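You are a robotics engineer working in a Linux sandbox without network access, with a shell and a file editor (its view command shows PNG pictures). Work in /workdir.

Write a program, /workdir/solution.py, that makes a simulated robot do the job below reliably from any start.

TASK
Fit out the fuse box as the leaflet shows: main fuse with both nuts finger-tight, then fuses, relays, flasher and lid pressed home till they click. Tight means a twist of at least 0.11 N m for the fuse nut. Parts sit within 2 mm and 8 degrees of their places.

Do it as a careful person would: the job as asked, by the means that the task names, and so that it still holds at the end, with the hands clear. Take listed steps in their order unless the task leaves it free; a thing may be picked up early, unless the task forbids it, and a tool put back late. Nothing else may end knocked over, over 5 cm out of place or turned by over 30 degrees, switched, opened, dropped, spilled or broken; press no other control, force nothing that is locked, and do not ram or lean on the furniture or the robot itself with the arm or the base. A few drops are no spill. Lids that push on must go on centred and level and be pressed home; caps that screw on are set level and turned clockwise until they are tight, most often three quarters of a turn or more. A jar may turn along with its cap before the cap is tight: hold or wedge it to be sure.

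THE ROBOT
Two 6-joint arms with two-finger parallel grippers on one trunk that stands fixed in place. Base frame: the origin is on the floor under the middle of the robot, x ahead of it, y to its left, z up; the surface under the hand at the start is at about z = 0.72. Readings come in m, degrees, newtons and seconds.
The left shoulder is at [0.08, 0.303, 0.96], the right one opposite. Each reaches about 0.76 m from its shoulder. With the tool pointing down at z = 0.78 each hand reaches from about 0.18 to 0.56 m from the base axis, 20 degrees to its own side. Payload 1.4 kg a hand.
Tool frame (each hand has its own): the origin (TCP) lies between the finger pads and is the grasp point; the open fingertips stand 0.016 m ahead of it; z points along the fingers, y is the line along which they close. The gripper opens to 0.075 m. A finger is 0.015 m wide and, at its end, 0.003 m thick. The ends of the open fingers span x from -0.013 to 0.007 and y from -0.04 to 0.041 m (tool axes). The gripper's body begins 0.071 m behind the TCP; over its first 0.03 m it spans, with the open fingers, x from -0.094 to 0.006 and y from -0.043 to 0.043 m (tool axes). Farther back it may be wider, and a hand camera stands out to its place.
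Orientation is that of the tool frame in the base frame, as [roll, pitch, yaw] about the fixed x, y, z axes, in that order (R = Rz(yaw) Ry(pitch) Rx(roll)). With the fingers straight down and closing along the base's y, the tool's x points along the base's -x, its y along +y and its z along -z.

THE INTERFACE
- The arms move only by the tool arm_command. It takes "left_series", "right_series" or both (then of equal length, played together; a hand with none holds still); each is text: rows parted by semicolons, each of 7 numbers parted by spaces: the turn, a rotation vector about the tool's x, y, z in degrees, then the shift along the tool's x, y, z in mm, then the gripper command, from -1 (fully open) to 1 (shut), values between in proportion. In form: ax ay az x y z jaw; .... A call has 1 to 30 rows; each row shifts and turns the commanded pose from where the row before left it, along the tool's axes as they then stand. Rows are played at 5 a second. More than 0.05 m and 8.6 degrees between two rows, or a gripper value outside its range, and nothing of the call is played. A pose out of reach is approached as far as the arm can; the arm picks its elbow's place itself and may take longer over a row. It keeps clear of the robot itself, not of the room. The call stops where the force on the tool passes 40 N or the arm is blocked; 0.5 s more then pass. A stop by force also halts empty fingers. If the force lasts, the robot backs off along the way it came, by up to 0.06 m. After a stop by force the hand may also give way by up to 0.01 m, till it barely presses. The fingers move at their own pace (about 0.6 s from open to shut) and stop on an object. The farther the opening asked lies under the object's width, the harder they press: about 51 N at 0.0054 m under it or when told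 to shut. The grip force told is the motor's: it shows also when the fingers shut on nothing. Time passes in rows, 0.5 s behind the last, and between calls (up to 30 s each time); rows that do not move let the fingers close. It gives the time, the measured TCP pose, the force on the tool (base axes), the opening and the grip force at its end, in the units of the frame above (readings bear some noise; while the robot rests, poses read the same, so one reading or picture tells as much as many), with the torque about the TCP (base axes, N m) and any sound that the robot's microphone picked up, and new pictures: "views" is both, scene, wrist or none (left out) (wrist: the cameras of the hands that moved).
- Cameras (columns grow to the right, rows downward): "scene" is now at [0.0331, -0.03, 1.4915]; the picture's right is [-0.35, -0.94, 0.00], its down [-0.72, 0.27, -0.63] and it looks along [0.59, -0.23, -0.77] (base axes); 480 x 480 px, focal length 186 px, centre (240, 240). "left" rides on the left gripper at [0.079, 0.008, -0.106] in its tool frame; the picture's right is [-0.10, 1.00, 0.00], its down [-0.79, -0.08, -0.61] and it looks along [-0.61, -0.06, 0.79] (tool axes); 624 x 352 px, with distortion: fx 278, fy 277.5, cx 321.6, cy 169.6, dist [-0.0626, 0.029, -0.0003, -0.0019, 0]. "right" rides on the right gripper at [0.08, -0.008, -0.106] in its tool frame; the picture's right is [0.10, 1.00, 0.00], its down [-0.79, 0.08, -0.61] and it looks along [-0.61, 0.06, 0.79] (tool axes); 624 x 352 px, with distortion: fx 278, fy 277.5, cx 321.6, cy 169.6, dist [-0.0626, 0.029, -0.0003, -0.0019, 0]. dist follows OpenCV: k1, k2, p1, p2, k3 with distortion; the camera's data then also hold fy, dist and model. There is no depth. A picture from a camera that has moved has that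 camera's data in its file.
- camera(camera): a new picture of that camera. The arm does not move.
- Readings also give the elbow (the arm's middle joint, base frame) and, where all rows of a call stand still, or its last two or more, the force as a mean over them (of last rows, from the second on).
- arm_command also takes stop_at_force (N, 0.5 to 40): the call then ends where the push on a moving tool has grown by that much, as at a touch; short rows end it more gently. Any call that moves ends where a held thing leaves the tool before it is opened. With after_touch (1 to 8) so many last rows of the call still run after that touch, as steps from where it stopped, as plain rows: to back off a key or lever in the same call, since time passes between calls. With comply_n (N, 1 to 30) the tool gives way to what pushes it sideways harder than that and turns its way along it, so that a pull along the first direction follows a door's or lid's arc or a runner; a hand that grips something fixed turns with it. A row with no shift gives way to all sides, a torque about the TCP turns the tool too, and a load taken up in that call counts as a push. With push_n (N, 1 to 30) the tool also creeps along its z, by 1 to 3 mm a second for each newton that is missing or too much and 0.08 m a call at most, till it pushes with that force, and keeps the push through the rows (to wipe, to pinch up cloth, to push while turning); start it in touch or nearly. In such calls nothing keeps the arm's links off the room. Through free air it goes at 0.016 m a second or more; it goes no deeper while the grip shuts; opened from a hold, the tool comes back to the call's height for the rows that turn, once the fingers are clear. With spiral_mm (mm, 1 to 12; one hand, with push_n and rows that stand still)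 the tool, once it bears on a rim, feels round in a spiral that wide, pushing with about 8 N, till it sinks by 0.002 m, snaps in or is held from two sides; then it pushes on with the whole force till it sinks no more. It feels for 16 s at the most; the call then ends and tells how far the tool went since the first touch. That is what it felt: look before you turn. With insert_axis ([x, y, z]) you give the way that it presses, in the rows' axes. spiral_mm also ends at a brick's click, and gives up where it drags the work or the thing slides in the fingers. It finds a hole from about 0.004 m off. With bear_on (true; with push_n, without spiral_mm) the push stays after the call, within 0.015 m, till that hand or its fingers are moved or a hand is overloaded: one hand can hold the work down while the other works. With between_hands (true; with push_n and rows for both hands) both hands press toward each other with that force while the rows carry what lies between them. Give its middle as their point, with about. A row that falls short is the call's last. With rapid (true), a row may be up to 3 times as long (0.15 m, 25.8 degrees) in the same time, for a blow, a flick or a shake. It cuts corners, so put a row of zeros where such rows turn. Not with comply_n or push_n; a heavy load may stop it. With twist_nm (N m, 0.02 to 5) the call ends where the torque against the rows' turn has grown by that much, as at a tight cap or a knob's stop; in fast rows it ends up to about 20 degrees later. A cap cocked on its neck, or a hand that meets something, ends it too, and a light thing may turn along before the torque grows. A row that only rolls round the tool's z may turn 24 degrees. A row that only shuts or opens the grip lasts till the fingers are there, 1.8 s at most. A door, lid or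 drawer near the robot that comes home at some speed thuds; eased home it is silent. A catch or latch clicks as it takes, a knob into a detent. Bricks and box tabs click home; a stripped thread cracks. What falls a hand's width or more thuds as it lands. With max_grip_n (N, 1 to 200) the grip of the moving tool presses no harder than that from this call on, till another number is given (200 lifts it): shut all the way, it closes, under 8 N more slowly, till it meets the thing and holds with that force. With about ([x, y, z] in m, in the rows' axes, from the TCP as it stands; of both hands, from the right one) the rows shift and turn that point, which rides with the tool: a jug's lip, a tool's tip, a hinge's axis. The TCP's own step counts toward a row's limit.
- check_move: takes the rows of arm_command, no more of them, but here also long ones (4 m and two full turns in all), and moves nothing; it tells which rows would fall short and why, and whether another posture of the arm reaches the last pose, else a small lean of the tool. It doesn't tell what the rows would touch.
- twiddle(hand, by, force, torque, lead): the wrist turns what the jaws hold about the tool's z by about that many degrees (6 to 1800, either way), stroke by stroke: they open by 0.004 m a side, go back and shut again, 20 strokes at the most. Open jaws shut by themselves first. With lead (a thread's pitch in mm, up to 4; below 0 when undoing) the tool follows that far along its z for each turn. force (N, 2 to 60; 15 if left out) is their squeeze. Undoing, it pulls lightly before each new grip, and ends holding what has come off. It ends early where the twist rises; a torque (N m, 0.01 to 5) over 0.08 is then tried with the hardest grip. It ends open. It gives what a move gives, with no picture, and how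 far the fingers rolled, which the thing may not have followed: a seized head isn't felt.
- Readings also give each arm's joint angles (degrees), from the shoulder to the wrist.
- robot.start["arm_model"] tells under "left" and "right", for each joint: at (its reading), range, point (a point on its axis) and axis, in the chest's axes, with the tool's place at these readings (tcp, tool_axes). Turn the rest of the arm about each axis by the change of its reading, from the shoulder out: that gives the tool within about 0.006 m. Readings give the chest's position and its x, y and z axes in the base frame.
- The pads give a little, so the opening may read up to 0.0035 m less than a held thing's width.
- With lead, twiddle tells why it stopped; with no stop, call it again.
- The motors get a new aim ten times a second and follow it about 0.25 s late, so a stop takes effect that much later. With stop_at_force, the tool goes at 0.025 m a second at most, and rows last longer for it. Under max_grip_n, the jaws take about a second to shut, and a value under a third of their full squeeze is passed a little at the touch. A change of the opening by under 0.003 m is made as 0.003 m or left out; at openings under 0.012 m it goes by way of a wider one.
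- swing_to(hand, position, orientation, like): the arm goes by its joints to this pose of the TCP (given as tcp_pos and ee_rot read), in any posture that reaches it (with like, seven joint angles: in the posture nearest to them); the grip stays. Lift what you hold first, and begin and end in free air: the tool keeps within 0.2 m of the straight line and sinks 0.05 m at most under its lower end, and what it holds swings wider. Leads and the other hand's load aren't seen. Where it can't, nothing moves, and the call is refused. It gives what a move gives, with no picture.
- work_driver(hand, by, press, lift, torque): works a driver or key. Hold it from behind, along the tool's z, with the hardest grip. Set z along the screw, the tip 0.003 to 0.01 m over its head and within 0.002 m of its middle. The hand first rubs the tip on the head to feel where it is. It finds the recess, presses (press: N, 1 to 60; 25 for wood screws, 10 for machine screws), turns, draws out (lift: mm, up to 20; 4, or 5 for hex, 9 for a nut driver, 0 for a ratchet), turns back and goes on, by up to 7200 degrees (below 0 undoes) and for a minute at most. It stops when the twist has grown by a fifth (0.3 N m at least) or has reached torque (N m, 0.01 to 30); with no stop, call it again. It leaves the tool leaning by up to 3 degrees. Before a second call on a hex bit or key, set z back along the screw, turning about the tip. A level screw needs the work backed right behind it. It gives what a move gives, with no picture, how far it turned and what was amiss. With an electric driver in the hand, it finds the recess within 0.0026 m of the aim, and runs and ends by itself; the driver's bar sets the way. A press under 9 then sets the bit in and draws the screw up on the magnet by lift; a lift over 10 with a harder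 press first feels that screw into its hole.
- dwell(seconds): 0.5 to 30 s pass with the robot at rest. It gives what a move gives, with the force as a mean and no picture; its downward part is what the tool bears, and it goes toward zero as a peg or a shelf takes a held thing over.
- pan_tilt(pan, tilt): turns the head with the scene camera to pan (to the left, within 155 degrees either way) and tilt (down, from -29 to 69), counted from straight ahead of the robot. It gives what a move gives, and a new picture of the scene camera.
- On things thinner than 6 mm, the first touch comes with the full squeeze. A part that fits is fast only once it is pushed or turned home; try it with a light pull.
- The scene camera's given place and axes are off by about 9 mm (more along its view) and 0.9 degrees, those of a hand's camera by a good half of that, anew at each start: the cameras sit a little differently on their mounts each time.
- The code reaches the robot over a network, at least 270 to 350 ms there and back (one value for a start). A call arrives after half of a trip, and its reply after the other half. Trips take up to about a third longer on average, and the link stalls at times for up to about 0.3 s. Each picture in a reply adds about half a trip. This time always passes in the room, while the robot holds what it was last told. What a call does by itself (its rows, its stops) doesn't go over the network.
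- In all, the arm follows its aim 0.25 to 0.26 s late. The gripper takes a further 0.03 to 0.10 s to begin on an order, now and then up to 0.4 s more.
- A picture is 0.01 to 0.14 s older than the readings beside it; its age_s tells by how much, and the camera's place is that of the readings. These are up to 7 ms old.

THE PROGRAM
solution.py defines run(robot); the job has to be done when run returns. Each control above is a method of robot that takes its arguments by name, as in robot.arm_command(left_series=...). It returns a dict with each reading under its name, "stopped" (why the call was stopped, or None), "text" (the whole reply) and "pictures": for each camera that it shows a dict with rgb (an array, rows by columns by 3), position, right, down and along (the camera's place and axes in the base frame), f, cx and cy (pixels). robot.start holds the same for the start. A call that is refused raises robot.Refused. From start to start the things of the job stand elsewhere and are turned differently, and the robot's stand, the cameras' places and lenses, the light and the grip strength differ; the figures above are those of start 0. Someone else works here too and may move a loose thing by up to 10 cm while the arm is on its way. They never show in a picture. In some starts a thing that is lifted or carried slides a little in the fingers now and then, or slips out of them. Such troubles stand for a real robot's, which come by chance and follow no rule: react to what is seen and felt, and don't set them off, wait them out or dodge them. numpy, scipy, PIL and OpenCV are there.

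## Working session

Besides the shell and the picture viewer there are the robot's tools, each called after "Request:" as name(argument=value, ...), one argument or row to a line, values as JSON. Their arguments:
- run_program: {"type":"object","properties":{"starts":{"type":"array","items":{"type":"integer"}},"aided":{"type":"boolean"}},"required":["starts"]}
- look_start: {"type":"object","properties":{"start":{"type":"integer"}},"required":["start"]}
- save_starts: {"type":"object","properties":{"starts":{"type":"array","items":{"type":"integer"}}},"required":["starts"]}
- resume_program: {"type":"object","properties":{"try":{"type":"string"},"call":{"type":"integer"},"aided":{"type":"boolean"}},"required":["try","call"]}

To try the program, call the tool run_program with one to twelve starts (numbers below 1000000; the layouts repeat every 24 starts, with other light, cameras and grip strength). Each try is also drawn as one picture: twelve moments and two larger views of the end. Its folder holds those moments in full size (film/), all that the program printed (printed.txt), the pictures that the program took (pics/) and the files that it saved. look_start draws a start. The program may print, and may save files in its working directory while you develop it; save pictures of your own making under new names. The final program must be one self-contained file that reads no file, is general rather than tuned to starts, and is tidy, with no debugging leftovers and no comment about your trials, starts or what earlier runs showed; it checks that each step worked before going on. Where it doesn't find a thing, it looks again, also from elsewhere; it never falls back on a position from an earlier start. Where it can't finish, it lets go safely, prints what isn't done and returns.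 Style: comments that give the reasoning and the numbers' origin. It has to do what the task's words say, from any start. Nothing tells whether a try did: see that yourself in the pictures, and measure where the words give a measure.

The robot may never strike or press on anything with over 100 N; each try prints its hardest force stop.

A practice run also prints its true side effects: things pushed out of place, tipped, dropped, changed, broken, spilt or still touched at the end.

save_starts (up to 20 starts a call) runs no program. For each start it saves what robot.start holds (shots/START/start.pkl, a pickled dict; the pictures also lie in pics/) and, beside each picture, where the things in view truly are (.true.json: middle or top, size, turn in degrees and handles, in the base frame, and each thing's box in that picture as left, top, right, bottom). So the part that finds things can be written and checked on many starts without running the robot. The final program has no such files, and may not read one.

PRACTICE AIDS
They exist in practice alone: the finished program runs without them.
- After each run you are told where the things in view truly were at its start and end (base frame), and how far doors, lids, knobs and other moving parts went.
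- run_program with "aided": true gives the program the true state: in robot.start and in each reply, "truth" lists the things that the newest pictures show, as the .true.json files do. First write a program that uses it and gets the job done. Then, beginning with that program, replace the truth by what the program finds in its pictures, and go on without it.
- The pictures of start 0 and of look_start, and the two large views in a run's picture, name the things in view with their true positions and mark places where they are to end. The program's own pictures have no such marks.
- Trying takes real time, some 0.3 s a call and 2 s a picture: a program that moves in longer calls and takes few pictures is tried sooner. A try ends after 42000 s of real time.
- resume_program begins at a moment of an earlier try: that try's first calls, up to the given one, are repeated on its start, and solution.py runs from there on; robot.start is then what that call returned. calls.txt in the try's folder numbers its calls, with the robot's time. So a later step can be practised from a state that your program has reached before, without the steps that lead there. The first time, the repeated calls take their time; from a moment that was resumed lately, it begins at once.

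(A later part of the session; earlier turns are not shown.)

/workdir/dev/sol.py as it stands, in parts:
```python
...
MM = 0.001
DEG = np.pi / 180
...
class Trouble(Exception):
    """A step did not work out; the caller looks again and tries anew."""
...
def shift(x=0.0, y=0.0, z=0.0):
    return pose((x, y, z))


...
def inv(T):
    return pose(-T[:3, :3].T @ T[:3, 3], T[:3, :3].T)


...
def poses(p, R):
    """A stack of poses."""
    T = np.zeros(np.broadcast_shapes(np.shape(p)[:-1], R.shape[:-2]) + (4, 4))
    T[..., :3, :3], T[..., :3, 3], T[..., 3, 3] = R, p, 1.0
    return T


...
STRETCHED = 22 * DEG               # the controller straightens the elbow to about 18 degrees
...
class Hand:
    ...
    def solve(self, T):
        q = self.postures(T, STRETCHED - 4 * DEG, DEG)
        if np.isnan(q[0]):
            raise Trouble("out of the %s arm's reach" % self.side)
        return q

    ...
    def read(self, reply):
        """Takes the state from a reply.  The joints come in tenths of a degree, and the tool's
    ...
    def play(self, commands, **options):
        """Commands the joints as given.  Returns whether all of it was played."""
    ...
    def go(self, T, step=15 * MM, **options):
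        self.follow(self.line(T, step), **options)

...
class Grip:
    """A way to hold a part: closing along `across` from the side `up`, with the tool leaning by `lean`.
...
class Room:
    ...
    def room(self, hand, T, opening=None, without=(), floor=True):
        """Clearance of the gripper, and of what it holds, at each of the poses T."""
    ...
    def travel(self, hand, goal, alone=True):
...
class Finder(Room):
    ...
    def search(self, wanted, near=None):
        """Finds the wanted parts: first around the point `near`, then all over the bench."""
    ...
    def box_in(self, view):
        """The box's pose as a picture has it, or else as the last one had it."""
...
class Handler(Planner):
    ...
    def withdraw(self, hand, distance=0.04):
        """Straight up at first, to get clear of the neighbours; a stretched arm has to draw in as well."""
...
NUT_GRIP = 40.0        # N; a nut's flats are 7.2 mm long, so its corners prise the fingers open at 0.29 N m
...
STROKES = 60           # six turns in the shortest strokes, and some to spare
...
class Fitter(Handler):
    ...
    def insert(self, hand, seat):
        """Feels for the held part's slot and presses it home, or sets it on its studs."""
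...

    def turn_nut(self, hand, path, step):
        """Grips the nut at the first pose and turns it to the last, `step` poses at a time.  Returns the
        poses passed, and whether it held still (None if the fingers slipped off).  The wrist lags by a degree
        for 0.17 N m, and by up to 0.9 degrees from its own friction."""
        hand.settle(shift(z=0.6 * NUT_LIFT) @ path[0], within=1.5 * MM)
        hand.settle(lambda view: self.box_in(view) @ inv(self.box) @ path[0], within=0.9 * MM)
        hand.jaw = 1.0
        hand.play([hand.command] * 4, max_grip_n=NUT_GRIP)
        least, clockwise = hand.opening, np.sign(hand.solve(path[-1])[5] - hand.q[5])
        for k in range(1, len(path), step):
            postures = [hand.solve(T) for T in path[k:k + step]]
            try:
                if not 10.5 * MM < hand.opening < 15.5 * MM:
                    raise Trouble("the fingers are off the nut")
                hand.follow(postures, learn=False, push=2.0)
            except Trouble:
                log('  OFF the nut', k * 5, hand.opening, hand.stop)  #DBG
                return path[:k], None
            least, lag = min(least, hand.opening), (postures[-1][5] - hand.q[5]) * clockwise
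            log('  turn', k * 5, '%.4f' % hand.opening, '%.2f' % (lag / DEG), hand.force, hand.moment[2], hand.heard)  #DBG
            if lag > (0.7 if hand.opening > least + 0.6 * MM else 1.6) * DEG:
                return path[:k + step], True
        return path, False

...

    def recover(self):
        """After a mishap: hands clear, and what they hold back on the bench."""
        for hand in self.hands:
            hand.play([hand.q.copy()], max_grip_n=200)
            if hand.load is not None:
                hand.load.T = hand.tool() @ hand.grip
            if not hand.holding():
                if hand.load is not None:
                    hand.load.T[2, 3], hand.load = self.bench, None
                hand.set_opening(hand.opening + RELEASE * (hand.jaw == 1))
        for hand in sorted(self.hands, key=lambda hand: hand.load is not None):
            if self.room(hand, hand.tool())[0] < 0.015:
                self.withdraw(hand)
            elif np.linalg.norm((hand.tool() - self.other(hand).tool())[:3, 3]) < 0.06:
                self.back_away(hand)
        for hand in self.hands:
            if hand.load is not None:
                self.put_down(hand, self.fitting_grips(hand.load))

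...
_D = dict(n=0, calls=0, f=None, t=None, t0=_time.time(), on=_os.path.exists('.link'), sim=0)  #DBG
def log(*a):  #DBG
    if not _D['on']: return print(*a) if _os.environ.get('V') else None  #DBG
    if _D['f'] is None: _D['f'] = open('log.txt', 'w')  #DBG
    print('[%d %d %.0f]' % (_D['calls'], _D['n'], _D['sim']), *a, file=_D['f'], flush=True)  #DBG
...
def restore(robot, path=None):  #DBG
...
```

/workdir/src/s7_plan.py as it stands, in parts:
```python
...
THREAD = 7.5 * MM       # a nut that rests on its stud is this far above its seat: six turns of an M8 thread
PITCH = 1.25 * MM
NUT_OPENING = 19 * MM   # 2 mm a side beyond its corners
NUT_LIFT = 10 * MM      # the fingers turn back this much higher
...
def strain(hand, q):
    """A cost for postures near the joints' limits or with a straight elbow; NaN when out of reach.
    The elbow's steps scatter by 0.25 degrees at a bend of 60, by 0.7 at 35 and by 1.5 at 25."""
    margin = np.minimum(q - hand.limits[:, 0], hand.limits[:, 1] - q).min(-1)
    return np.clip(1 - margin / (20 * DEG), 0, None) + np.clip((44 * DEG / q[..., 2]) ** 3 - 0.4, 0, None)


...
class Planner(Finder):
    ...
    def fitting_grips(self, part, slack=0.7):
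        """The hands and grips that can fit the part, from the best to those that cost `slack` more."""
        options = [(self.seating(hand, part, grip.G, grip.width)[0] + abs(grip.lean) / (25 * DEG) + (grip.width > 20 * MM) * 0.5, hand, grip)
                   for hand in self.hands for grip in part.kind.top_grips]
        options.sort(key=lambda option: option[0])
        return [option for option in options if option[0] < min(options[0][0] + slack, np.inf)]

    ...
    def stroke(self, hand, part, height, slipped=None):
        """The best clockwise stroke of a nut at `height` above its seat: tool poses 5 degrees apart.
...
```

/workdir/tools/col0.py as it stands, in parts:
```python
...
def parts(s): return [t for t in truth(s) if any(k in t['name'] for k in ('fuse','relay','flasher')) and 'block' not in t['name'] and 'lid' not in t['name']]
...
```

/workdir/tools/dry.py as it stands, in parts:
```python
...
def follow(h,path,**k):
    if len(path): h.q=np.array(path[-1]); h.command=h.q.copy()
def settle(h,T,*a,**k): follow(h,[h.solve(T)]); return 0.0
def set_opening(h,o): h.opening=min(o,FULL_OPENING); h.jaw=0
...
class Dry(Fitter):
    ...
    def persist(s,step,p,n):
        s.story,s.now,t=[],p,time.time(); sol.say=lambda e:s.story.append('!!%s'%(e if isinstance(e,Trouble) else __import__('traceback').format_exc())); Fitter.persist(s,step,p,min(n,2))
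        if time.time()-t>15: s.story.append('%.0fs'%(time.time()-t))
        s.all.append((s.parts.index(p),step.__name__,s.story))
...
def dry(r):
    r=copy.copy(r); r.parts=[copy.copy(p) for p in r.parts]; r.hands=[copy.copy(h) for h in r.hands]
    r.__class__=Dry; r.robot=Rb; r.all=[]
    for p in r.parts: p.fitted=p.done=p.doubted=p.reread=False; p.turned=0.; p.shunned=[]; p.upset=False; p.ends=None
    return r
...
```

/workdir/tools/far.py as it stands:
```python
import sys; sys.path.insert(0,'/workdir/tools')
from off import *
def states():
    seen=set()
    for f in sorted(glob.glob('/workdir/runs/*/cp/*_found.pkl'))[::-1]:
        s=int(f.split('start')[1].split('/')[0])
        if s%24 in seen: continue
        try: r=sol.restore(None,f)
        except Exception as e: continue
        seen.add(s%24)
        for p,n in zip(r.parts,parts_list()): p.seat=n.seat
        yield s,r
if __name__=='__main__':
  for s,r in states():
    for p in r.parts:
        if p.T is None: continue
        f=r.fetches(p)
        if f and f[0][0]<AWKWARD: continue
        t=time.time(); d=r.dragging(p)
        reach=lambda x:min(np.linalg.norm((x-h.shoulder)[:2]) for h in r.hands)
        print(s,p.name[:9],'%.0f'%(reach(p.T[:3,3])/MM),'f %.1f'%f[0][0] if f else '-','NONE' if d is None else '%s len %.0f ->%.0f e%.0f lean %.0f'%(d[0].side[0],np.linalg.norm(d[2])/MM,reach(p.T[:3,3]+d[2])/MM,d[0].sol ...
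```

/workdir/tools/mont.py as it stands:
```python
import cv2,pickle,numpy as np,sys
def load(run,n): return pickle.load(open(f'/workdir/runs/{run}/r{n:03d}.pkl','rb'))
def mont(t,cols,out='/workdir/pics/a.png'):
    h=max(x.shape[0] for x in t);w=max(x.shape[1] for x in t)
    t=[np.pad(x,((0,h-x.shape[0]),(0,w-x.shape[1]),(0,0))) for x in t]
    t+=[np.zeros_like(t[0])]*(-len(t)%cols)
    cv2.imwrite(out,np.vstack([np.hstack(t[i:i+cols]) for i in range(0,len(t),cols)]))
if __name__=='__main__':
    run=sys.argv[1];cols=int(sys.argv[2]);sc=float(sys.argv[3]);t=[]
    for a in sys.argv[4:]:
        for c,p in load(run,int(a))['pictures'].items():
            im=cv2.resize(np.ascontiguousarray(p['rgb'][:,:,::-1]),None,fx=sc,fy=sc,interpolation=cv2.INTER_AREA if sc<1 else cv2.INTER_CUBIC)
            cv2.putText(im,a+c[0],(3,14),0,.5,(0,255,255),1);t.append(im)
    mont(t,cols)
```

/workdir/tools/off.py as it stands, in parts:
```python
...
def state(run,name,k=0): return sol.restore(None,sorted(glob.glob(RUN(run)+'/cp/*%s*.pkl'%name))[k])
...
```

```bash
cd /workdir && tools/l 055_start71 1150 1330 'settle|travel|route|look' 150 | head -90; grep -n "NUT_\|STROKES\|^THREAD\|^PITCH" src/s*.py | head
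```

```text
[1150 350 2709] stroke 1800 170 [12.86 55.07 73.44 54.82 50.69 -98.5 ] [32.84 54.23 74.95 52.99 130.36 94.5 ]
[1154 351 2719] box [2 3 9 10 11 12 13 14] [0.13 -0.44 0.01 0.22 0.04 -0.38]
[1155 352 2721] box [2 3 9 11 12 13 14] [0.18 -1.26 -0.16 0.15 0.08 -0.21]
[1156 353 2723] box [3 9 10 11 12 13 14] [0.47 -1.06 -0.19 0.13 0.12 -0.18]
[1157 354 2725] box [3 10 11 12 13 14] [-0.04 -0.36 -0.39 0.11 0.19 0.03]
[1159 354 2731] turn 5 0.0120 0.24 [-1.4 -1.3 2 ] 0.05 
[1160 354 2735] turn 65 0.0120 0.55 [-0.6 0.5 2.2] 0.03 
[1161 354 2739] turn 125 0.0120 0.40 [-0.1 0.1 0.2] 0.03 
[1164 354 2748] stroke 1980 170 [12.87 55 73.43 54.89 50.69 -98.48] [32.82 54.16 74.94 53.06 130.36 94.48]
[1169 355 2761] box [2 3 11 12 13 14] [0.37 -0.97 -0.04 0.16 0.02 -0.28]
[1170 356 2763] box [3 10 11 12 13 14] [1.09 -1.54 -0.23 0.11 0.03 -0.23]
[1171 357 2765] box [3 10 11 12 13 14] [0.47 -0.13 -0.16 0.17 0.05 -0.06]
[1172 358 2766] box [3 10 11 12 13 14] [0.23 -0.07 -0.06 0.16 0.06 -0.22]
[1173 359 2768] box [3 10 11 12 13 14] [-0.01 0.13 -0.27 0.13 0.1 0.08]
[1175 359 2772] turn 5 0.0122 0.53 [-1.7 -0.3 1.4] 0.06 
[1176 359 2774] turn 15 0.0120 0.69 [-0.4 -0.7 1.4] 0.07 
[1177 359 2776] turn 25 0.0120 0.49 [0.3 -0.3 -0.1] 0.07 
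[1178 359 2778] turn 35 0.0120 0.54 [0.6 -0.5 0.4] 0.01 
[1179 359 2780] turn 45 0.0120 0.47 [0.4 -0.5 0.1] 0.02 
[1180 359 2782] turn 55 0.0120 0.47 [0.1 0.1 -0.4] 0.03 
[1181 359 2784] turn 65 0.0120 0.41 [-0.4 -0.3 0.4] 0.0 
[1182 359 2786] turn 75 0.0120 0.25 [-0.6 -0.5 -0.6] 0.04 
[1183 359 2788] turn 85 0.0120 0.27 [2.9 1.8 -4.9] 0.04 
[1184 359 2790] turn 95 0.0120 0.39 [-1.3 0.6 1.5] -0.02 
[1185 359 2792] turn 105 0.0120 0.45 [0.1 0 2.2] 0.02 
[1186 359 2794] turn 115 0.0120 0.76 [-0.5 -1.1 1.5] 0.08 
[1187 359 2796] turn 125 0.0120 0.80 [-1.2 0.2 1 ] 0.07 
[1188 359 2799] turn 135 0.0120 0.57 [-1.9 -0.4 -0.7] 0.05 
[1189 359 2801] turn 145 0.0122 0.74 [0.9 1.7 1.7] 0.04 
[1190 359 2803] turn 155 0.0122 1.19 [0.5 2.4 -0.1] 0.1 
[1191 359 2805] turn 165 0.0124 1.56 [-0.9 1.4 -1.8] 0.24 
[1194 359 2815] stroke 2160 45 [24.96 47.72 83.06 39.42 108.89 64.02] [25 55.49 68.28 62.44 109.17 111.58]
[1200 360 2834] box [6 13 14] [-0.48 1.38 0.76 0.03 -0 0.09]
[1201 361 2836] box [1 6 13 14] [-0.41 1.54 0.16 -0.06 0.02 0.03]
[1202 361 2838] OFF the nut 5 0.0073 stopped in row 5 (right hand): the held thing left the tool; the commanded pose is now the measured one
[1204 361 2842] stroke 2160 45 [10.12 58.31 70.08 59.43 43.18 -103.55] [12.94 37.04 115.68 -9.58 55.42 -40.29]
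[1211 362 2864] box [1 2 3 11 12 13 14] [0.4 -1.26 -0.18 0.15 0.15 -0.19]
[1212 363 2865] box [2 3 11 12 13 14] [-0.31 -0.94 -0.21 0.23 0.16 -0.43]
[1213 364 2867] box [2 3 14] [0.46 -0.38 -0.09 0.16 0.12 -0.48]
[1214 365 2869] box [2 3 11 13 14] [0.14 -1.7 -0.08 0.2 0.16 -0.45]
[1215 366 2870] box [2 3 14] [0.23 -0.72 -0.09 0.15 0.22 -0.28]
[1216 367 2872] box [2 3 11 13 14] [0.16 -1.18 -0 0.19 0.09 -0.39]
[1217 368 2873] box [2 3 11 13 14] [0.28 -1.16 0.25 0.17 0.12 -0.5 ]
[1219 368 2877] turn 5 0.0138 0.55 [-1 -0.8 0.2] 0.07 
[1221 368 2880] OFF the nut 15 0.0 stopped in row 5 (right hand): the held thing left the tool; the commanded pose is now the measured one
[1223 368 2884] stroke 2160 45 [24.96 47.72 83.06 39.42 108.89 64.02] [25 55.49 68.28 62.44 109.17 111.58]
[1229 369 2904] box [1 6 13 14] [-0.33 1.36 0.28 -0.05 0.07 0.01]
[1230 370 2906] box [1 6 13 14] [-0.64 1.89 0.27 -0.07 0.07 0.09]
[1231 371 2907] box [1 6 13 14] [-0.34 1.61 -0.05 -0.02 0.05 0.03]
[1232 372 2909] box [1 6 13 14] [-0.21 1.16 -0.09 -0.04 0.05 -0.01]
[1233 373 2910] box [1 6 13 14] [-0.21 1.07 0.24 -0.06 0.01 0.01]
[1235 373 2915] turn 5 0.0073 1.25 [-1.1 0.6 1.2] 0.1 
[1235 373 2915] OFF the nut 15 0.0073 stopped in row 5 (right hand): the held thing left the tool; the commanded pose is now the measured one
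[1237 373 2918] stroke 2160 45 [10.12 58.31 70.08 59.43 43.18 -103.55] [12.94 37.04 115.68 -9.58 55.42 -40.29]
[1243 374 2938] box [1 2 3 9 10 11 13 14] [0.06 -0.84 -0.24 0.17 0.13 -0.17]
[1244 375 2940] box [1 2 3 11 12 13 14] [0.02 -0.58 0.01 0.28 0.14 -0.11]
[1245 376 2942] box [1 2 3 11 12 13 14] [-0.22 0.48 0.01 0.25 0.16 -0.04]
[1246 377 2943] box [2 3 11 13 14] [-0.31 0.05 -0.04 0.18 0.11 -0.14]
[1247 378 2945] box [1 2 3 11 13 14] [-0.43 -0.07 -0.1 0.25 0.2 -0.1 ]
[1248 379 2947] box [1 2 3 11 12 13 14] [-0.37 -0.04 -0.07 0.2 0.18 -0.15]
[1249 380 2948] box [1 2 3 12 14] [-0.47 0.59 -0.09 0.26 0.14 -0.11]
[1251 380 2951] OFF the nut 5 0.0 stopped in row 2 (right hand): the held thing left the tool; the commanded pose is now the measured one
[1253 380 2955] stroke 2160 45 [24.96 47.72 83.06 39.42 108.89 64.02] [25 55.49 68.28 62.44 109.17 111.58]
[1260 381 2976] box [1 6 13 14] [-0.2 1.25 0.51 -0.08 0.05 0.04]
[1261 382 2978] box [1 6 13 14] [-0.54 1.42 0.25 -0.05 0.02 0.02]
[1262 383 2979] box [1 6 13 14] [-0.45 1.51 0.46 -0.09 0.04 0.04]
[1263 384 2981] box [1 6 13 14] [-0.27 1.42 0.63 -0.07 0.03 0.06]
[1264 385 2982] box [1 6 13 14] [-0.35 0.88 0.46 -0.08 0.03 0.05]
[1265 386 2984] box [1 6 13 14] [-0.27 1.29 0.6 -0.09 0.05 0.04]
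[1266 387 2985] box [1 6 13 14] [-0.36 1.03 0.47 -0.05 0.02 0.03]
[1267 387 2987] OFF the nut 5 0.0073 stopped in row 2 (right hand): the held thing left the tool; the commanded pose is now the measured one
[1269 387 2991] stroke 2160 45 [10.12 58.31 70.08 59.43 43.18 -103.55] [12.94 37.04 115.68 -9.58 55.42 -40.29]
[1277 388 3014] box [0 1 2 3 11 12 13 14] [0.37 -1.12 0.28 0.2 0.05 -0.16]
[1278 389 3016] box [1 2 3 11 12] [-0.21 0.06 -0.47 0.33 0.19 -0.39]
[1279 390 3017] box [1 2 3 11 12 14] [-0.41 0.99 -0.5 0.26 0.22 -0.15]
[1280 391 3018] box [1 2 3 11 12 14] [-0.43 0.78 -0.29 0.31 0.21 -0.01]
[1282 391 3022] turn 5 0.0138 0.27 [0.8 -0.4 0.5] 0.02 
[1284 391 3025] OFF the nut 15 0.0003 stopped in row 5 (right hand): the held thing left the tool; the commanded pose is now the measured one
[1286 391 3029] stroke 2160 45 [24.96 47.72 83.06 39.42 108.89 64.02] [25 55.49 68.28 62.44 109.17 111.58]
[1290 392 3045] box [1 6 13 14] [-0.16 0.71 0.29 -0.07 0.11 -0.11]
[1291 393 3047] box [1 6 13 14] [-0.23 0.04 0.24 -0.03 0.06 -0.13]
[1292 394 3048] box [1 6 13 14] [-0.08 0.15 0.38 -0.04 0.03 -0.09]
[1293 395 3050] box [1 6 13 14] [-0.27 0.63 0.51 -0.07 0.05 -0.06]
[1294 396 3051] box [1 6 13 14] [-0.17 1.01 0.39 -0.04 0.06 -0.05]
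[1295 396 3053] OFF the nut 5 0.0073 stopped in row 5 (right hand): the held thing left the tool; the commanded pose is now the measured one
[1297 396 3057] stroke 2160 45 [10.12 58.31 70.08 59.43 43.18 -103.55] [12.94 37.04 115.68 -9.58 55.42 -40.29]
[1302 397 3075] box [1 2 3 11 12 14] [0.13 -1.24 -0.05 0.2 0.16 -0.36]
[1303 398 3076] box [1 2 3 11 12 13 14] [0.06 -1.31 -0.64 0.18 0.18 -0.33]
[1304 399 3078] box [1 2 3 11 12 13 14] [-0.21 -1.57 -0.41 0.18 0.21 -0.36]
[1305 400 3079] box [1 2 3 11 12 14] [-0.17 -1.44 -0.4 0.23 0.2 -0.39]
src/s7_plan.py:9:THREAD = 7.5 * MM       # a nut that rests on its stud is this far above its seat: six turns of an M8 thread
src/s7_plan.py:10:PITCH = 1.25 * MM
src/s7_plan.py:11:NUT_OPENING = 19 * MM   # 2 mm a side beyond its corners
src/s7_plan.py:12:NUT_LIFT = 10 * MM      # the fingers turn back this much higher
src/s7_plan.py:261:            cost = strain(hand, hand.postures(T, STRETCHED + 6 * DEG)) + 0 * strain(hand, hand.postures(shift(z=NUT_LIFT) @ T, STRETCHED))
src/s7_plan.py:264:                ends[fine], fine[fine] = [self.room(hand, T[fine], opening, [part]) > 0.3 * MM for opening in (NUT_OPENING, 13 * MM)]
src/s9_fit.py:8:NUT_GRIP = 40.0        # N; a nut's flats are 7.2 mm long, so its corners prise the fingers open at 0.29 N m
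src/s9_fit.py:10:STROKES = 60           # six turns in the shortest strokes, and some to spare
src/s9_fit.py:166:        hand.settle(shift(z=0.6 * NUT_LIFT) @ path[0], within=1.5 * MM)
src/s9_fit.py:169:        hand.play([hand.command] * 4, max_grip_n=NUT_GRIP)
```

```bash
cd /workdir && cat > tools/nuts.py <<'E'
import re,glob,sys
for d in sorted(glob.glob('runs/0*_start*')):
    if not any(d.startswith('runs/'+p) for p in sys.argv[1:]): continue
    try: L=open(d+'/log.txt').read().splitlines()
    except: continue
    out=[];cur=None
    def flush():
        global cur
        if cur and (cur['t']>=1980 or cur['off'] or cur['stuck']):
            last=cur['last']
            out.append('%d/%d:%s%s'%(cur['t'],cur['n'],'OFF' if cur['off'] else 'S' if cur['stuck'] else 'f', '' if not last or not(cur['off'] or cur['stuck']) else '(%s o%.1f>%.1f l%.1f M%.2f)'%(last[0],cur['o0'],last[1],last[2],last[3])))
        cur=None
    for l in L:
        m=re.search(r'\] stroke (\d+) (\d+)',l)
        if m: flush(); cur=dict(t=int(m[1]),n=int(m[2]),off=0,stuck=0,last=None,least=99,o0=0); continue
        m=re.search(r'\]\s+turn (\d+) ([\d.]+) ([-\d.]+) \[.*\] ([-\d.]+)',l)
        if m and cur:
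            o=float(m[2])*1000; cur['least']=min(cur['least'],o)
            if not cur['last']: cur['o0']=o
            cur['last']=(m[1],o,float(m[3]),float(m[4]))
            if float(m[3])>(0.7 if o>cur['least']+.6 else 1.6): cur['stuck']=1
        if 'OFF the nut' in l and cur: cur['off']=1
        if 'RESULT' in l and 'nut' in l:
            flush(); print(d[5:], len(out), ' '.join(out[:7])); out=[]
E
python3 tools/nuts.py 048 050 055 | cut -c1-260
```

```text
048_start45 4 480/180:OFF 2100/50:f 2160/50:S(45 o12.2>12.2 l1.7 M0.15) 2160/50:S(5 o13.5>13.5 l1.6 M0.17)
048_start45 4 2040/165:f 2220/45:OFF(25 o13.5>13.6 l-0.3 M-0.06) 2220/45:f 2220/45:f
048_start47 16 1980/170:S(165 o12.0>12.7 l1.7 M0.13) 1980/170:OFF(15 o13.9>13.4 l-0.1 M-0.11) 1980/170:OFF(5 o13.9>13.9 l0.7 M0.03) 1980/170:OFF(5 o13.9>13.9 l0.6 M0.06) 1980/170:OFF(15 o13.9>13.4 l-0.2 M-0.08) 1980/170:OFF(5 o13.9>13.9 l1.1 M0.07) 1980/170:OF
048_start47 16 1980/170:S(165 o12.0>12.3 l1.7 M0.24) 1980/170:OFF 1980/170:OFF(15 o13.9>13.9 l0.1 M-0.02) 1980/170:OFF(25 o13.9>13.0 l-0.5 M-0.14) 1980/170:OFF(15 o13.9>13.9 l-0.0 M-0.01) 1980/170:OFF(15 o13.9>13.7 l0.0 M-0.03) 1980/170:OFF(15 o13.9>13.4 l0.0 
048_start50 6 1740/165:OFF 1980/55:f 2040/55:f 2100/55:f 2160/55:S(25 o12.1>12.4 l1.9 M0.24) 2160/55:S(25 o13.3>12.4 l1.7 M0.20)
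048_start50 9 1980/180:f 2160/60:OFF 2160/60:OFF 2160/60:S(15 o12.1>12.4 l2.0 M0.31) 2160/60:OFF 2160/60:OFF(5 o12.1>12.1 l0.8 M0.08) 2160/60:OFF
048_start52 17 1980/170:f 2160/45:f 2220/45:OFF 2220/45:OFF 2220/45:OFF 2220/45:OFF 2220/45:OFF
048_start52 11 1980/175:f 2160/60:OFF 2160/60:OFF 2160/60:OFF 2160/60:OFF 2160/60:OFF 2160/60:f
048_start54 3 2040/170:f 2220/60:f 2220/60:S(5 o12.4>12.4 l1.7 M0.29)
048_start54 3 1980/180:f 2160/50:S(5 o12.4>12.4 l1.7 M0.15) 2160/50:S(5 o12.4>12.4 l2.0 M0.16)
048_start56 3 1980/170:f 2160/50:S(5 o13.5>13.5 l2.1 M0.23) 2160/50:S(5 o13.0>13.0 l2.3 M0.23)
048_start56 4 1980/170:f 2160/50:OFF(5 o13.0>13.0 l0.9 M0.21) 2160/50:S(15 o12.5>13.2 l1.9 M0.15) 2160/50:S(5 o12.3>12.3 l1.9 M0.12)
048_start65 3 1980/180:f 2160/50:S(45 o13.9>12.6 l2.3 M0.25) 2160/50:S(45 o13.9>12.6 l2.0 M0.26)
048_start65 4 1980/180:f 2160/60:OFF(5 o13.2>13.2 l0.7 M0.17) 2160/60:S(5 o13.2>13.2 l1.7 M0.13) 2160/60:S(15 o13.2>13.9 l1.1 M0.09)
048_start66 4 2100/60:f 2160/60:S(55 o11.9>12.2 l1.6 M0.19) 2160/60:OFF(5 o12.5>12.5 l1.1 M0.22) 2160/60:S(5 o12.2>12.2 l1.7 M0.19)
048_start66 9 2040/50:OFF 2040/50:OFF 2040/50:f 2100/50:f 2160/50:OFF 2160/50:f 2220/50:OFF
050_start53 5 1980/55:f 2040/55:f 2100/55:f 2160/55:S(15 o12.2>13.0 l1.7 M0.23) 2160/55:S(15 o12.2>13.0 l1.8 M0.23)
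050_start53 4 1980/170:f 2160/60:S(5 o13.5>13.5 l1.7 M0.12) 2160/60:OFF 2160/60:f
050_start55 3 1980/175:f 2160/50:S(5 o12.4>12.4 l2.1 M0.18) 2160/50:S(5 o12.2>12.2 l1.9 M0.24)
050_start55 26 1980/170:S(165 o12.0>12.3 l2.1 M0.21) 1980/170:OFF(25 o13.8>12.7 l-0.3 M-0.16) 1980/170:OFF(15 o13.8>13.7 l0.1 M-0.04) 1980/170:OFF(5 o13.8>13.8 l1.0 M0.15) 1980/170:OFF(5 o13.8>13.8 l1.1 M0.14) 1980/170:OFF(15 o13.8>13.3 l-0.2 M-0.09) 1980/170:
050_start57 4 1980/170:f 2160/60:OFF(5 o12.9>12.9 l1.3 M0.23) 2160/60:S(5 o12.6>12.6 l1.7 M0.24) 2160/60:f
050_start57 4 1980/170:f 2160/50:S(5 o12.9>12.9 l1.8 M0.11) 2160/50:OFF 2160/50:S(5 o12.2>12.2 l2.1 M0.19)
050_start59 4 1980/120:f 2100/45:f 2160/45:S(35 o13.2>12.2 l1.6 M0.15) 2160/45:S(45 o13.9>12.5 l1.6 M0.20)
050_start59 13 1980/45:f 2040/45:f 2100/45:f 2160/45:f 2220/45:f 2280/45:f 2340/45:f
050_start61 3 1980/170:f 2160/50:S(5 o13.5>13.5 l1.9 M0.25) 2160/50:S(5 o13.2>13.2 l1.8 M0.19)
050_start61 6 1860/165:S(65 o12.2>11.9 l1.6 M0.29) 1980/165:f 2160/45:f 2220/45:OFF(25 o13.5>13.2 l-0.2 M-0.15) 2220/45:f 2220/45:f
050_start63 3 1980/175:f 2160/50:S(5 o13.3>13.3 l1.9 M0.24) 2160/50:S(5 o12.8>12.8 l2.4 M0.30)
050_start63 4 2040/165:S(165 o11.9>12.2 l1.6 M0.16) 2040/165:OFF(45 o13.9>12.5 l1.4 M0.22) 2100/55:S(45 o13.6>11.9 l1.6 M0.16) 2100/55:S(45 o13.6>11.9 l1.6 M0.20)
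050_start64 4 1980/170:f 2160/50:f 2220/50:S(5 o13.4>13.4 l2.2 M0.19) 2220/50:S(5 o13.2>13.2 l2.1 M0.23)
050_start64 4 2040/165:f 2220/45:OFF(15 o13.7>13.7 l0.9 M0.10) 2220/45:S(5 o13.4>13.4 l1.7 M0.19) 2220/45:f
050_start68 3 1980/170:f 2160/50:S(15 o12.2>12.5 l2.3 M0.24) 2160/50:S(15 o12.0>12.2 l2.5 M0.29)
050_start68 3 1980/170:f 2160/50:f 2160/50:S(5 o12.6>12.6 l1.9 M0.24)
055_start48 3 1980/165:f 2160/50:S(5 o12.2>12.2 l1.7 M0.17) 2160/50:S(15 o12.2>12.7 l2.2 M0.19)
055_start48 3 1980/170:f 2160/45:S(5 o12.2>12.2 l1.6 M0.19) 2160/45:S(5 o12.2>12.2 l1.6 M0.16)
055_start58 3 2100/50:f 2160/50:S(35 o12.2>13.6 l1.3 M0.17) 2160/50:S(25 o13.0>12.8 l1.7 M0.20)
055_start58 3 1980/170:f 2160/55:S(15 o12.2>12.2 l1.8 M0.21) 2160/55:S(15 o12.2>12.2 l1.6 M0.14)
055_start60 8 1980/45:f 2040/45:f 2100/45:f 2160/45:f 2220/45:f 2280/45:OFF(15 o12.2>12.6 l1.3 M0.26) 2280/45:S(15 o12.0>12.7 l1.1 M0.26)
055_start60 8 1980/50:f 2040/50:f 2100/45:f 2160/45:f 2220/45:OFF(15 o12.2>12.4 l1.2 M0.24) 2220/45:S(25 o13.0>12.3 l1.8 M0.25) 2220/45:OFF(15 o11.8>11.8 l1.2 M0.14)
055_start62 3 1980/170:f 2160/50:S(5 o13.5>13.5 l1.8 M0.13) 2160/50:S(5 o13.2>13.2 l1.9 M0.18)
055_start62 7 1980/170:f 2160/50:OFF 2160/45:OFF 2160/60:OFF(15 o12.2>12.5 l1.4 M0.22) 2160/45:OFF 2160/60:S(25 o11.9>13.5 l0.8 M0.14) 2160/50:S(15 o12.5>13.2 l0.9 M0.16)
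055_start67 4 1980/165:f 2160/50:f 2220/50:S(5 o13.3>13.3 l1.9 M0.17) 2220/50:S(5 o13.3>13.3 l1.8 M0.13)
055_start67 3 1980/170:f 2160/55:S(15 o11.9>12.2 l1.8 M0.15) 2160/55:S(15 o12.2>12.2 l1.6 M0.10)
055_start70 3 1980/175:f 2160/50:S(5 o13.4>13.4 l1.9 M0.25) 2160/50:S(5 o13.2>13.2 l2.4 M0.24)
055_start70 3 1980/170:f 2160/55:S(45 o12.1>12.1 l1.6 M0.16) 2160/55:S(5 o13.6>13.6 l1.6 M0.14)
055_start71 14 720/180:OFF 1980/170:S(165 o12.2>12.9 l1.2 M0.26) 1980/170:OFF(5 o13.8>13.8 l0.1 M-0.01) 1980/125:OFF(5 o12.2>12.2 l1.4 M0.17) 1980/170:OFF 1980/125:OFF(5 o12.2>12.2 l1.3 M0.16) 1980/170:OFF(5 o13.8>13.8 l-0.1 M-0.01)
055_start71 83 1980/170:f 2160/45:OFF 2160/45:OFF(5 o13.8>13.8 l0.6 M0.07) 2160/45:OFF(5 o7.3>7.3 l1.2 M0.10) 2160/45:OFF 2160/45:OFF 2160/45:OFF(5 o13.8>13.8 l0.3 M0.02)
055_start90 4 2100/60:f 2160/60:f 2220/60:S(15 o12.6>13.3 l1.1 M0.23) 2220/60:S(5 o12.3>12.3 l2.1 M0.18)
055_start90 8 2040/50:f 2100/50:OFF 2100/60:f 2160/50:f 2220/50:f 2280/50:S(35 o13.0>12.3 l2.0 M0.24) 2280/50:OFF
```

```bash
cd /workdir && sed -n 1,12p src/s9_fit.py && grep -n "turned" src/s*.py | grep -v "def stroke" | cut -c1-170 && cat dev/e23.py && grep -n "stroke(" tools/*.py src/*.py | cut -c1-200
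```

```text
# ---------------------------------------------------------------- fitting

PROBES = 12
FORCES = (5.0, 12.0, 20.0, 27.0, 32.0)        # push fits go home at 5 to 25 N; the arm stops at 40
LID_TILT = 4 * DEG     # one corner can be right down while the others are still clear of the box
NUT_GRIP = 40.0        # N; a nut's flats are 7.2 mm long, so its corners prise the fingers open at 0.29 N m
MISHAPS = (Trouble, ValueError, IndexError, TypeError)        # the last three: a search that came up empty
STROKES = 60           # six turns in the shortest strokes, and some to spare


src/s1_geom.py:68:    """T shifted by d[:3] and turned by d[3:], both along its own axes."""
src/s3k_kinds.py:148:        self.turned = 0.0       # how far a nut has been screwed on
src/s8_work.py:67:        T, end = pose((part.T - start)[:3, 3]) @ path        # how it is turned does not matter
src/s8_work.py:192:            if not planned or twist or part.T[2, :3] @ grip.up < 0.97:        # it may have turned or toppled
src/s9_fit.py:192:            height = max(0.0, THREAD - PITCH * part.turned / (2 * np.pi))
src/s9_fit.py:195:            if held == 2 or path is None or part.turned > 11 * 2 * np.pi:
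src/s9_fit.py:197:            log('stroke %.0f' % (part.turned / DEG), len(path) * 5 - 5, hand.solve(path[0]) / DEG, hand.solve(path[-1]) / DEG)  #DBG
src/s9_fit.py:202:            part.turned += sixths * 60 * DEG

def run(robot):
    r = restore(robot); _D['limit'] = 9 * 60
    p = r.parts[3]; p.T = shift(0.071, -0.015) @ p.T
    try:
        r.persist(r.fit, p, 3)
    except _Stop: print('time')
tools/dry.py:30:        h=s.fitting_grips(p)[0][1]; s.story.append('S'+'/'.join(str(None if x is None else len(x)*5-5) for x in [s.stroke(h,p,z*MM) for z in (7.5,5,2.5,0)])); p.T=s.box@p.seat
src/s7_plan.py:247:    def stroke(self, hand, part, height, slipped=None):
src/s9_fit.py:194:            path = self.stroke(hand, part, height, slipped)
```

```bash
cd /workdir && cat > dev/e23.py <<'E'

def run(robot):
    r = restore(robot); _D['limit'] = 25 * 60
    for p in r.parts: p.reread = False
    try:
        for p in r.parts[1:3]:
            if not p.done: r.persist(r.fit, p, 3)
    except _Stop: print('time')
E
tools/ed dev/e23.py <<'E'
cut('s7', '    def stroke(', None, '''    def stroke(self, hand, part, height, slips=()):
        """The best clockwise stroke of a nut at `height` above its seat: tool poses 5 degrees apart, and how
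        far the nut will have been turned at the first of them.

        The main fuse's body stands 12 mm from the stud, so that a finger can pass it only above its top.
        The open fingers need room only where they come down and where they let go.  Their grip turns a loose
        nut to the nearest flat, but slips off the corners of a tight one.  In the end a deep grip counts most.
        Poses like the `slips`, from which the fingers have come off, count less.
        """
        angles = np.arange(0, 600, 5) * DEG
        turns = poses((0, 0, height), Rotation.from_rotvec(np.outer(-angles, Z)).as_matrix())
        first, last = np.triu_indices(len(turns), 4)
        snap = (angles[first] - part.turned + 30 * DEG) % (60 * DEG) - 30 * DEG
        gain = np.interp((snap + angles[last] - angles[first]) / DEG, (0, 60, 240, 270), (0, 1, 4 if height > 0.3 * MM else 1.2, 0))
        best = 0, None, None
        for depth, lean in itertools.product((6.5, 5.3, 4.0), (0, 10, -10, 20, -20, 30, 40, 48)):
            T = self.box @ part.seat @ turns @ Grip(part.kind, Z, Y, lean * DEG, depth * MM).G
            cost = strain(hand, hand.postures(T, STRETCHED + 6 * DEG)) + 0 * strain(hand, hand.postures(shift(z=NUT_LIFT) @ T, STRETCHED))
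            fine, ends, worth = cost < 9, cost < 9, gain * np.cos(2.5 * snap) * depth * (1 - abs(lean) / 150)
            if fine.any() and worth.max() > best[0]:
                ends[fine], fine[fine] = [self.room(hand, T[fine], opening, [part]) > 0.3 * MM for opening in (NUT_OPENING, 13 * MM)]
                blocked = np.cumsum(~fine)
                value = worth / (1 + 0.7 * cost[first] + 0.2 * cost[last])
                for slip in slips:
                    value[(T[first, :3, :3] * slip[:3, :3]).sum((1, 2)) > 1 + 2 * np.cos(25 * DEG)] *= 0.6
                value[~(ends[first] & ends[last] & (blocked[first] == blocked[last]))] = 0
                k = value.argmax()
                if value[k] > best[0]:
                    best = value[k], T[first[k]:last[k] + 1], part.turned + snap[k]
        return best[1:]
''')
cut('s9', '    def turn_nut(', '    def recover(', '''    def turn_nut(self, hand, part, path, turned, step):
        """Grips the nut at the first pose and turns it to the last, `step` poses at a time.  Returns the poses
        passed, whether the fingers slipped off, and how surely the nut held still: 1 if the wrist lagged, which
        a finger on the main fuse also does, and 2 if the nut's corners prised the fingers apart as well.
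        The wrist lags by a degree for 0.17 N m, and by up to 0.9 degrees from its own friction."""
        hand.settle(shift(z=0.6 * NUT_LIFT) @ path[0], within=1.5 * MM)
        hand.settle(lambda view: self.box_in(view) @ inv(self.box) @ path[0], within=0.9 * MM)
        hand.jaw = 1.0
        hand.play([hand.command] * 4, max_grip_n=NUT_GRIP)
        least, lag, clockwise = hand.opening, 0.0, np.sign(hand.solve(path[-1])[5] - hand.q[5])
        for k in range(1, len(path), step):
            postures = [hand.solve(T) for T in path[k:k + step]]
            try:
                if hand.opening > NUT_FLATS - 1.6 * MM:
                    hand.follow(postures, learn=False, push=2.0)
                if not -1.6 * MM < hand.opening - NUT_FLATS < 3.4 * MM:
                    raise Trouble("the fingers are off the nut")
            except Trouble:
                log('  OFF the nut', k * 5, hand.opening, hand.stop)  #DBG
                return path[:k], True, int(lag > 1.15 * DEG)
            least, lag = min(least, hand.opening), (postures[-1][5] - hand.q[5]) * clockwise
            prised = hand.opening > min(least, NUT_FLATS) + 0.6 * MM
            if not prised:
                part.turned = turned + (k + len(postures) - 1) * 5 * DEG
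            log('  turn', k * 5, '%.4f' % hand.opening, '%.2f' % (lag / DEG), hand.force, hand.moment[2], hand.heard)  #DBG
            if lag > (0.7 if hand.opening > least + 0.6 * MM else 1.6) * DEG:
                return path[:k + step], False, 1 + prised
        part.turned = turned + (len(path) - 1) * 5 * DEG
        return path, False, 0

    def screw(self, part):
        """Runs a nut down its stud, stroke by stroke, until it withstands the fingers."""
        hand, held, slips = self.fitting_grips(part)[0][1], 0, []
        hand.box = self.box
        hand.set_opening(NUT_OPENING)
        for _ in range(STROKES):
            before = part.turned
            height = max(0.0, THREAD - PITCH * before / (2 * np.pi))
            part.T = self.box @ shift(z=height) @ part.seat
            path, turned = self.stroke(hand, part, height, slips)
            if held >= 2 or path is None or before > 11 * 2 * np.pi:
                break
            log('stroke %.0f' % (turned / DEG), len(path) * 5 - 5, 'snap %.0f' % ((turned - before) / DEG), hand.solve(path[0]) / DEG, hand.solve(path[-1]) / DEG)  #DBG
            self.travel(hand, hand.solve(shift(z=NUT_LIFT) @ path[0]))
            path, slipped, sure = self.turn_nut(hand, part, path, turned, 2 if height < 1 * MM else 12)
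            held = sure + held * (part.turned < before + 45 * DEG)
            hand.set_opening(NUT_OPENING)
            if slipped:        # both fingers may be on one side of the stud
                slips.append(path[0])
                self.withdraw(hand, 0.025)
            else:
                hand.follow([hand.solve(shift(z=NUT_LIFT) @ T) for T in [path[-1], *path[:0:-3], path[0]]])
        hand.play([hand.command], max_grip_n=200)
        self.withdraw(hand, 0.02)
        if held < 2:
            raise Trouble("the %s does not tighten" % part.name)

''')
sub('s9', "MISHAPS = (", "NUT_FLATS = 12.1 * MM  # the opening that is read on its flats, 13 mm apart, under that grip\nMISHAPS = (")
sub('tools/dry.py', "[s.stroke(h,p,z*MM) for", "[s.stroke(h,p,z*MM)[0] for")
E
tail -5 src/s7_plan.py; grep -n "checkpoint" runs/055_start71/log.txt | head -12; grep -n "checkpoint" runs/055_start60/log.txt | head -8
```

```text
                value[~(ends[first] & ends[last] & (blocked[first] == blocked[last]))] = 0
                k = value.argmax()
                if value[k] > best[0]:
                    best = value[k], T[first[k]:last[k] + 1], part.turned + snap[k]
        return best[1:]
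15:[94 31 230] checkpoint calibrated
215:[400 131 953] checkpoint found
232:[433 138 1040] checkpoint gathered
240:[454 142 1084] checkpoint above main fuse
253:[468 148 1108] checkpoint done main fuse
269:[514 154 1208] checkpoint above left nut
567:[933 295 2173] checkpoint done left nut
583:[976 301 2269] checkpoint above right nut
1190:[1852 591 4391] checkpoint trouble
1490:[2332 746 5521] checkpoint done right nut
1515:[2393 755 5647] checkpoint above 30 A cartridge
1541:[2420 771 5692] checkpoint done 30 A cartridge
16:[95 31 229] checkpoint calibrated
107:[249 81 555] checkpoint found
165:[381 104 884] checkpoint trouble
174:[402 109 948] checkpoint trouble
175:[407 109 971] checkpoint gathered
191:[477 115 1117] checkpoint above main fuse
205:[492 124 1143] checkpoint done main fuse
213:[516 128 1185] checkpoint above left nut
```

```bash
cd /workdir && tools/ed dev/e23.py <<'E'
sub('s9', "            part.T = self.box @ shift(z=height) @ part.seat\n            path, turned", "            part.T, low = self.box @ shift(z=height) @ part.seat, height < 1 * MM\n            path, turned",
 "2 if height < 1 * MM else 12)", "2 if low else 12)", "held = sure + held * (", "held = sure * low + held * (")
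E
cat > /tmp/t.py <<'E'
import sys; sys.path.insert(0,'/workdir/tools')
from off import *
import time
for run in ('055_start71','055_start60','055_start48'):
    r=state(run,'done main fuse',0)
    for p in r.parts[1:3]:
        h=r.fitting_grips(p)[0][1]; p.turned=0; out=[]; t=time.time()
        while p.turned<2250*DEG and len(out)<60:
            height=max(0,THREAD-PITCH*p.turned/(2*np.pi)); p.T=r.box@shift(z=height)@p.seat; p.fitted=True
            path,turned=r.stroke(h,p,height)
            out.append('%+.0f/%d'%((turned-p.turned)/DEG,len(path)*5-5)); p.turned=turned+(len(path)-1)*5*DEG
        sl=[]
        for k in range(4):
            path,turned=r.stroke(h,p,0,sl); sl.append(path[0]); out.append('[%+.0f/%d lean%.0f z%.1f]'%((turned-p.turned)/DEG,len(path)*5-5,np.degrees(np.arccos(-path[0][2,2])),(path[0][2,3]-r.box[2,3])*1000))
        print(run,p.name,len(out),' '.join(out),'%.0fs'%(time.time()-t))
E
python3 /tmp/t.py
```

```text
Traceback (most recent call last):
  File "/tmp/t.py", line 5, in <module>
    r=state(run,'done main fuse',0)
  File "/workdir/tools/off.py", line 6, in state
    def state(run,name,k=0): return sol.restore(None,sorted(glob.glob(RUN(run)+'/cp/*%s*.pkl'%name))[k])
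                                                     ~~~~~~~~~~~~~~~~~~~~~~~~~~~~~~~~~~~~~~~~~~~~~~~^^^
IndexError: list index out of range
```

```bash
cd /workdir && ls runs/055_start71/cp | head -6; sed -i "s/'done main fuse'/'done?main'/" /tmp/t.py; python3 /tmp/t.py
```

```text
0000230.0_calibrated.pkl
0000952.7_found.pkl
0001040.4_gathered.pkl
0001083.5_above_main_fuse.pkl
0001107.8_done_main_fuse.pkl
0001208.3_above_left_nut.pkl
055_start71 left nut 18 +5/205 -0/175 +0/180 +0/180 +0/175 +0/180 +0/180 -0/175 +0/180 +5/170 +10/170 +10/170 +0/45 +10/50 [+10/50 lean10 z25.1] [+0/135 lean40 z25.6] [+10/50 lean10 z25.1] [+15/50 lean40 z24.4] 63s
055_start71 right nut 17 +10/205 -0/175 +0/180 +0/180 +0/175 -0/180 +0/180 +0/175 +5/175 +5/175 +5/175 +5/175 +5/170 [+10/170 lean40 z25.6] [-15/135 lean40 z25.6] [+0/30 lean0 z24.3] [+0/30 lean10 z26.3] 68s
055_start60 left nut 38 +0/75 +15/100 +20/100 +20/100 +20/70 -0/90 +20/60 +5/95 +20/60 +5/55 +5/40 +15/45 +15/45 +15/45 +15/45 +15/45 +15/45 +15/35 +20/40 +20/40 +20/40 +20/40 +20/40 +20/35 +25/35 +25/35 +25/35 +25/35 +25/35 +25/35 +25/30 +0/20 +15/25 +25/35 [+25/35 lean48 z23.5] [-10/20 lean40 z25.6] [+25/35 lean48 z23.5] [-10/20 lean40 z25.6] 27s
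055_start60 right nut 29 +0/85 +5/115 +5/115 +5/115 +5/115 +5/120 +0/120 -0/120 +0/125 +0/120 +0/120 -0/120 +0/120 -0/120 +0/40 +10/40 +20/35 +20/40 +20/40 +20/40 +20/40 +20/40 +20/35 +25/35 +25/35 [+25/35 lean48 z23.5] [+25/35 lean48 z23.5] [-5/20 lean48 z26.0] [+25/35 lean48 z23.5] 38s
055_start48 left nut 18 +0/200 -0/180 +0/180 +0/180 +5/165 +5/175 +5/175 +10/165 +10/170 +10/165 +15/165 +15/165 +5/50 +10/50 [+10/50 lean10 z25.1] [+0/125 lean40 z25.6] [+10/50 lean10 z25.1] [+20/45 lean40 z24.4] 58s
055_start48 right nut 17 +5/200 -0/180 +0/180 +0/180 +0/175 +0/180 +0/180 -0/175 +0/180 +5/170 +10/170 +10/170 +10/170 [+10/170 lean40 z25.6] [-10/130 lean40 z25.6] [+5/25 lean0 z24.3] [+5/30 lean10 z26.3] 55s
```

```bash
cd /workdir && tools/ed dev/e23.py <<'E'
sub('s7', """        gain = np.interp((snap + angles[last] - angles[first]) / DEG, (0, 60, 240, 270), (0, 1, 4 if height > 0.3 * MM else 1.2, 0))
        best = 0, None, None
""", """        ending, best = height < 0.3 * MM, (0, None, None)
        gain = np.interp((snap + angles[last] - angles[first]) / DEG, (0, 60, 240, 270), (0, 1, 1.1 if ending else 4, 0))
        gain *= 1 - (snap / (23 * DEG)) ** 4
""", "gain * np.cos(2.5 * snap) * depth * (1", "gain * depth ** (1 + ending) * (1")
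E
sed -i "s/'055_start71','055_start60','055_start48'/'055_start60',/" /tmp/t.py; python3 /tmp/t.py
```

```text
055_start60 left nut 40 +0/75 +15/100 +15/105 +15/105 +15/75 -0/90 +15/65 +5/95 +15/65 +5/55 +10/40 +10/45 +15/45 +15/45 +15/45 +15/45 +15/45 +15/35 +15/45 +15/45 +15/45 +15/45 +15/45 +15/40 -5/20 +15/30 +20/40 +20/40 +20/40 +20/40 +20/40 +20/35 +0/20 +15/25 -10/20 +15/35 [-10/20 lean40 z25.6] [-10/20 lean40 z25.6] [-10/20 lean40 z25.6] [-10/20 lean40 z25.6] 29s
055_start60 right nut 29 +0/85 +5/115 +5/115 +5/115 +5/115 +5/120 +0/120 -0/120 +0/125 +0/120 +0/120 -0/120 +0/120 -0/120 +0/40 +10/40 +15/40 +15/45 +15/45 +15/45 +15/45 +15/45 +15/40 +20/40 +20/40 [+20/40 lean48 z23.5] [+20/40 lean48 z23.5] [-5/20 lean48 z26.0] [+20/40 lean48 z23.5] 38s
```

Request:
resume_program(
  try="055_start71",
  call=468,
)

```text
start 71: the program ran to its end; ended at 2118 s after 440 calls; force stops 0; side effects: none; picture: runs/058_start71/film.png
truly, at the start (base frame, m): main fuse middle [0.301, 0.059, 0.726], turned -132.0 degrees; ten amp fuse middle [0.478, -0.374, 0.739], turned 13.0 degrees; fifteen amp fuse middle [0.396, -0.464, 0.722], turned 49.0 degrees; twenty amp fuse middle [0.677, -0.311, 0.722], turned 1.0 degrees; ten amp fuse middle [0.669, -0.123, 0.722], turned -98.0 degrees; thirty amp fuse middle [0.368, -0.101, 0.722], turned -70.0 degrees; fifteen amp fuse middle [0.276, -0.352, 0.722], turned -159.0 degrees; five amp fuse middle [0.46, -0.199, 0.722], turned 135.0 degrees; twenty amp fuse middle [0.534, -0.159, 0.729], turned -144.0 degrees; horn relay middle [0.29, -0.131, 0.734], turned -68.0 degrees; fan relay middle [0.585, -0.166, 0.734], turned -179.0 degrees; pump relay middle [0.595, -0.054, 0.734], turned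 87.0 degrees; flasher unit middle [0.356, -0.293, 0.734], turned -135.0 degrees; cartridge fuse middle [0.421, -0.359, 0.726], turned 124.0 degrees; cartridge fuse middle [0.716, -0.182, 0.726], turned -158.0 degrees; fuse nut middle [0.554, 0.089, 0.725], turned -52.0 degrees
truly, at the end (base frame, m): main fuse middle [0.484, -0.101, 0.757], turned -77.0 degrees; ten amp fuse middle [0.669, -0.123, 0.722], turned -98.0 degrees; thirty amp fuse middle [0.368, -0.101, 0.722], turned -70.0 degrees; five amp fuse middle [0.46, -0.199, 0.722], turned 135.0 degrees; twenty amp fuse middle [0.534, -0.159, 0.729], turned -144.0 degrees; horn relay middle [0.29, -0.131, 0.734], turned -68.0 degrees; fan relay middle [0.585, -0.166, 0.734], turned -179.0 degrees; pump relay middle [0.595, -0.054, 0.734], turned 87.0 degrees; flasher unit middle [0.356, -0.293, 0.734], turned -135.0 degrees; fuse nut middle [0.478, -0.076, 0.758], turned 139.0 degrees; fuse nut middle [0.49, -0.125, 0.765], turned -21.0 degrees; fuse box lid middle [0.522, 0.247, 0.749], turned 97.0 degrees; fuse block middle [0.542, -0.305, 0.728], turned -77.0 degrees; long lead boot middle [0.312, 0.527, 0.728], turned 13.0 degrees; short lead boot middle [0.254, 0.568, 0.728], turned -167.0 degrees; fuse box leaflet middle [0.768, 0.103, 0.853], turned -75.0 degrees
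time
```

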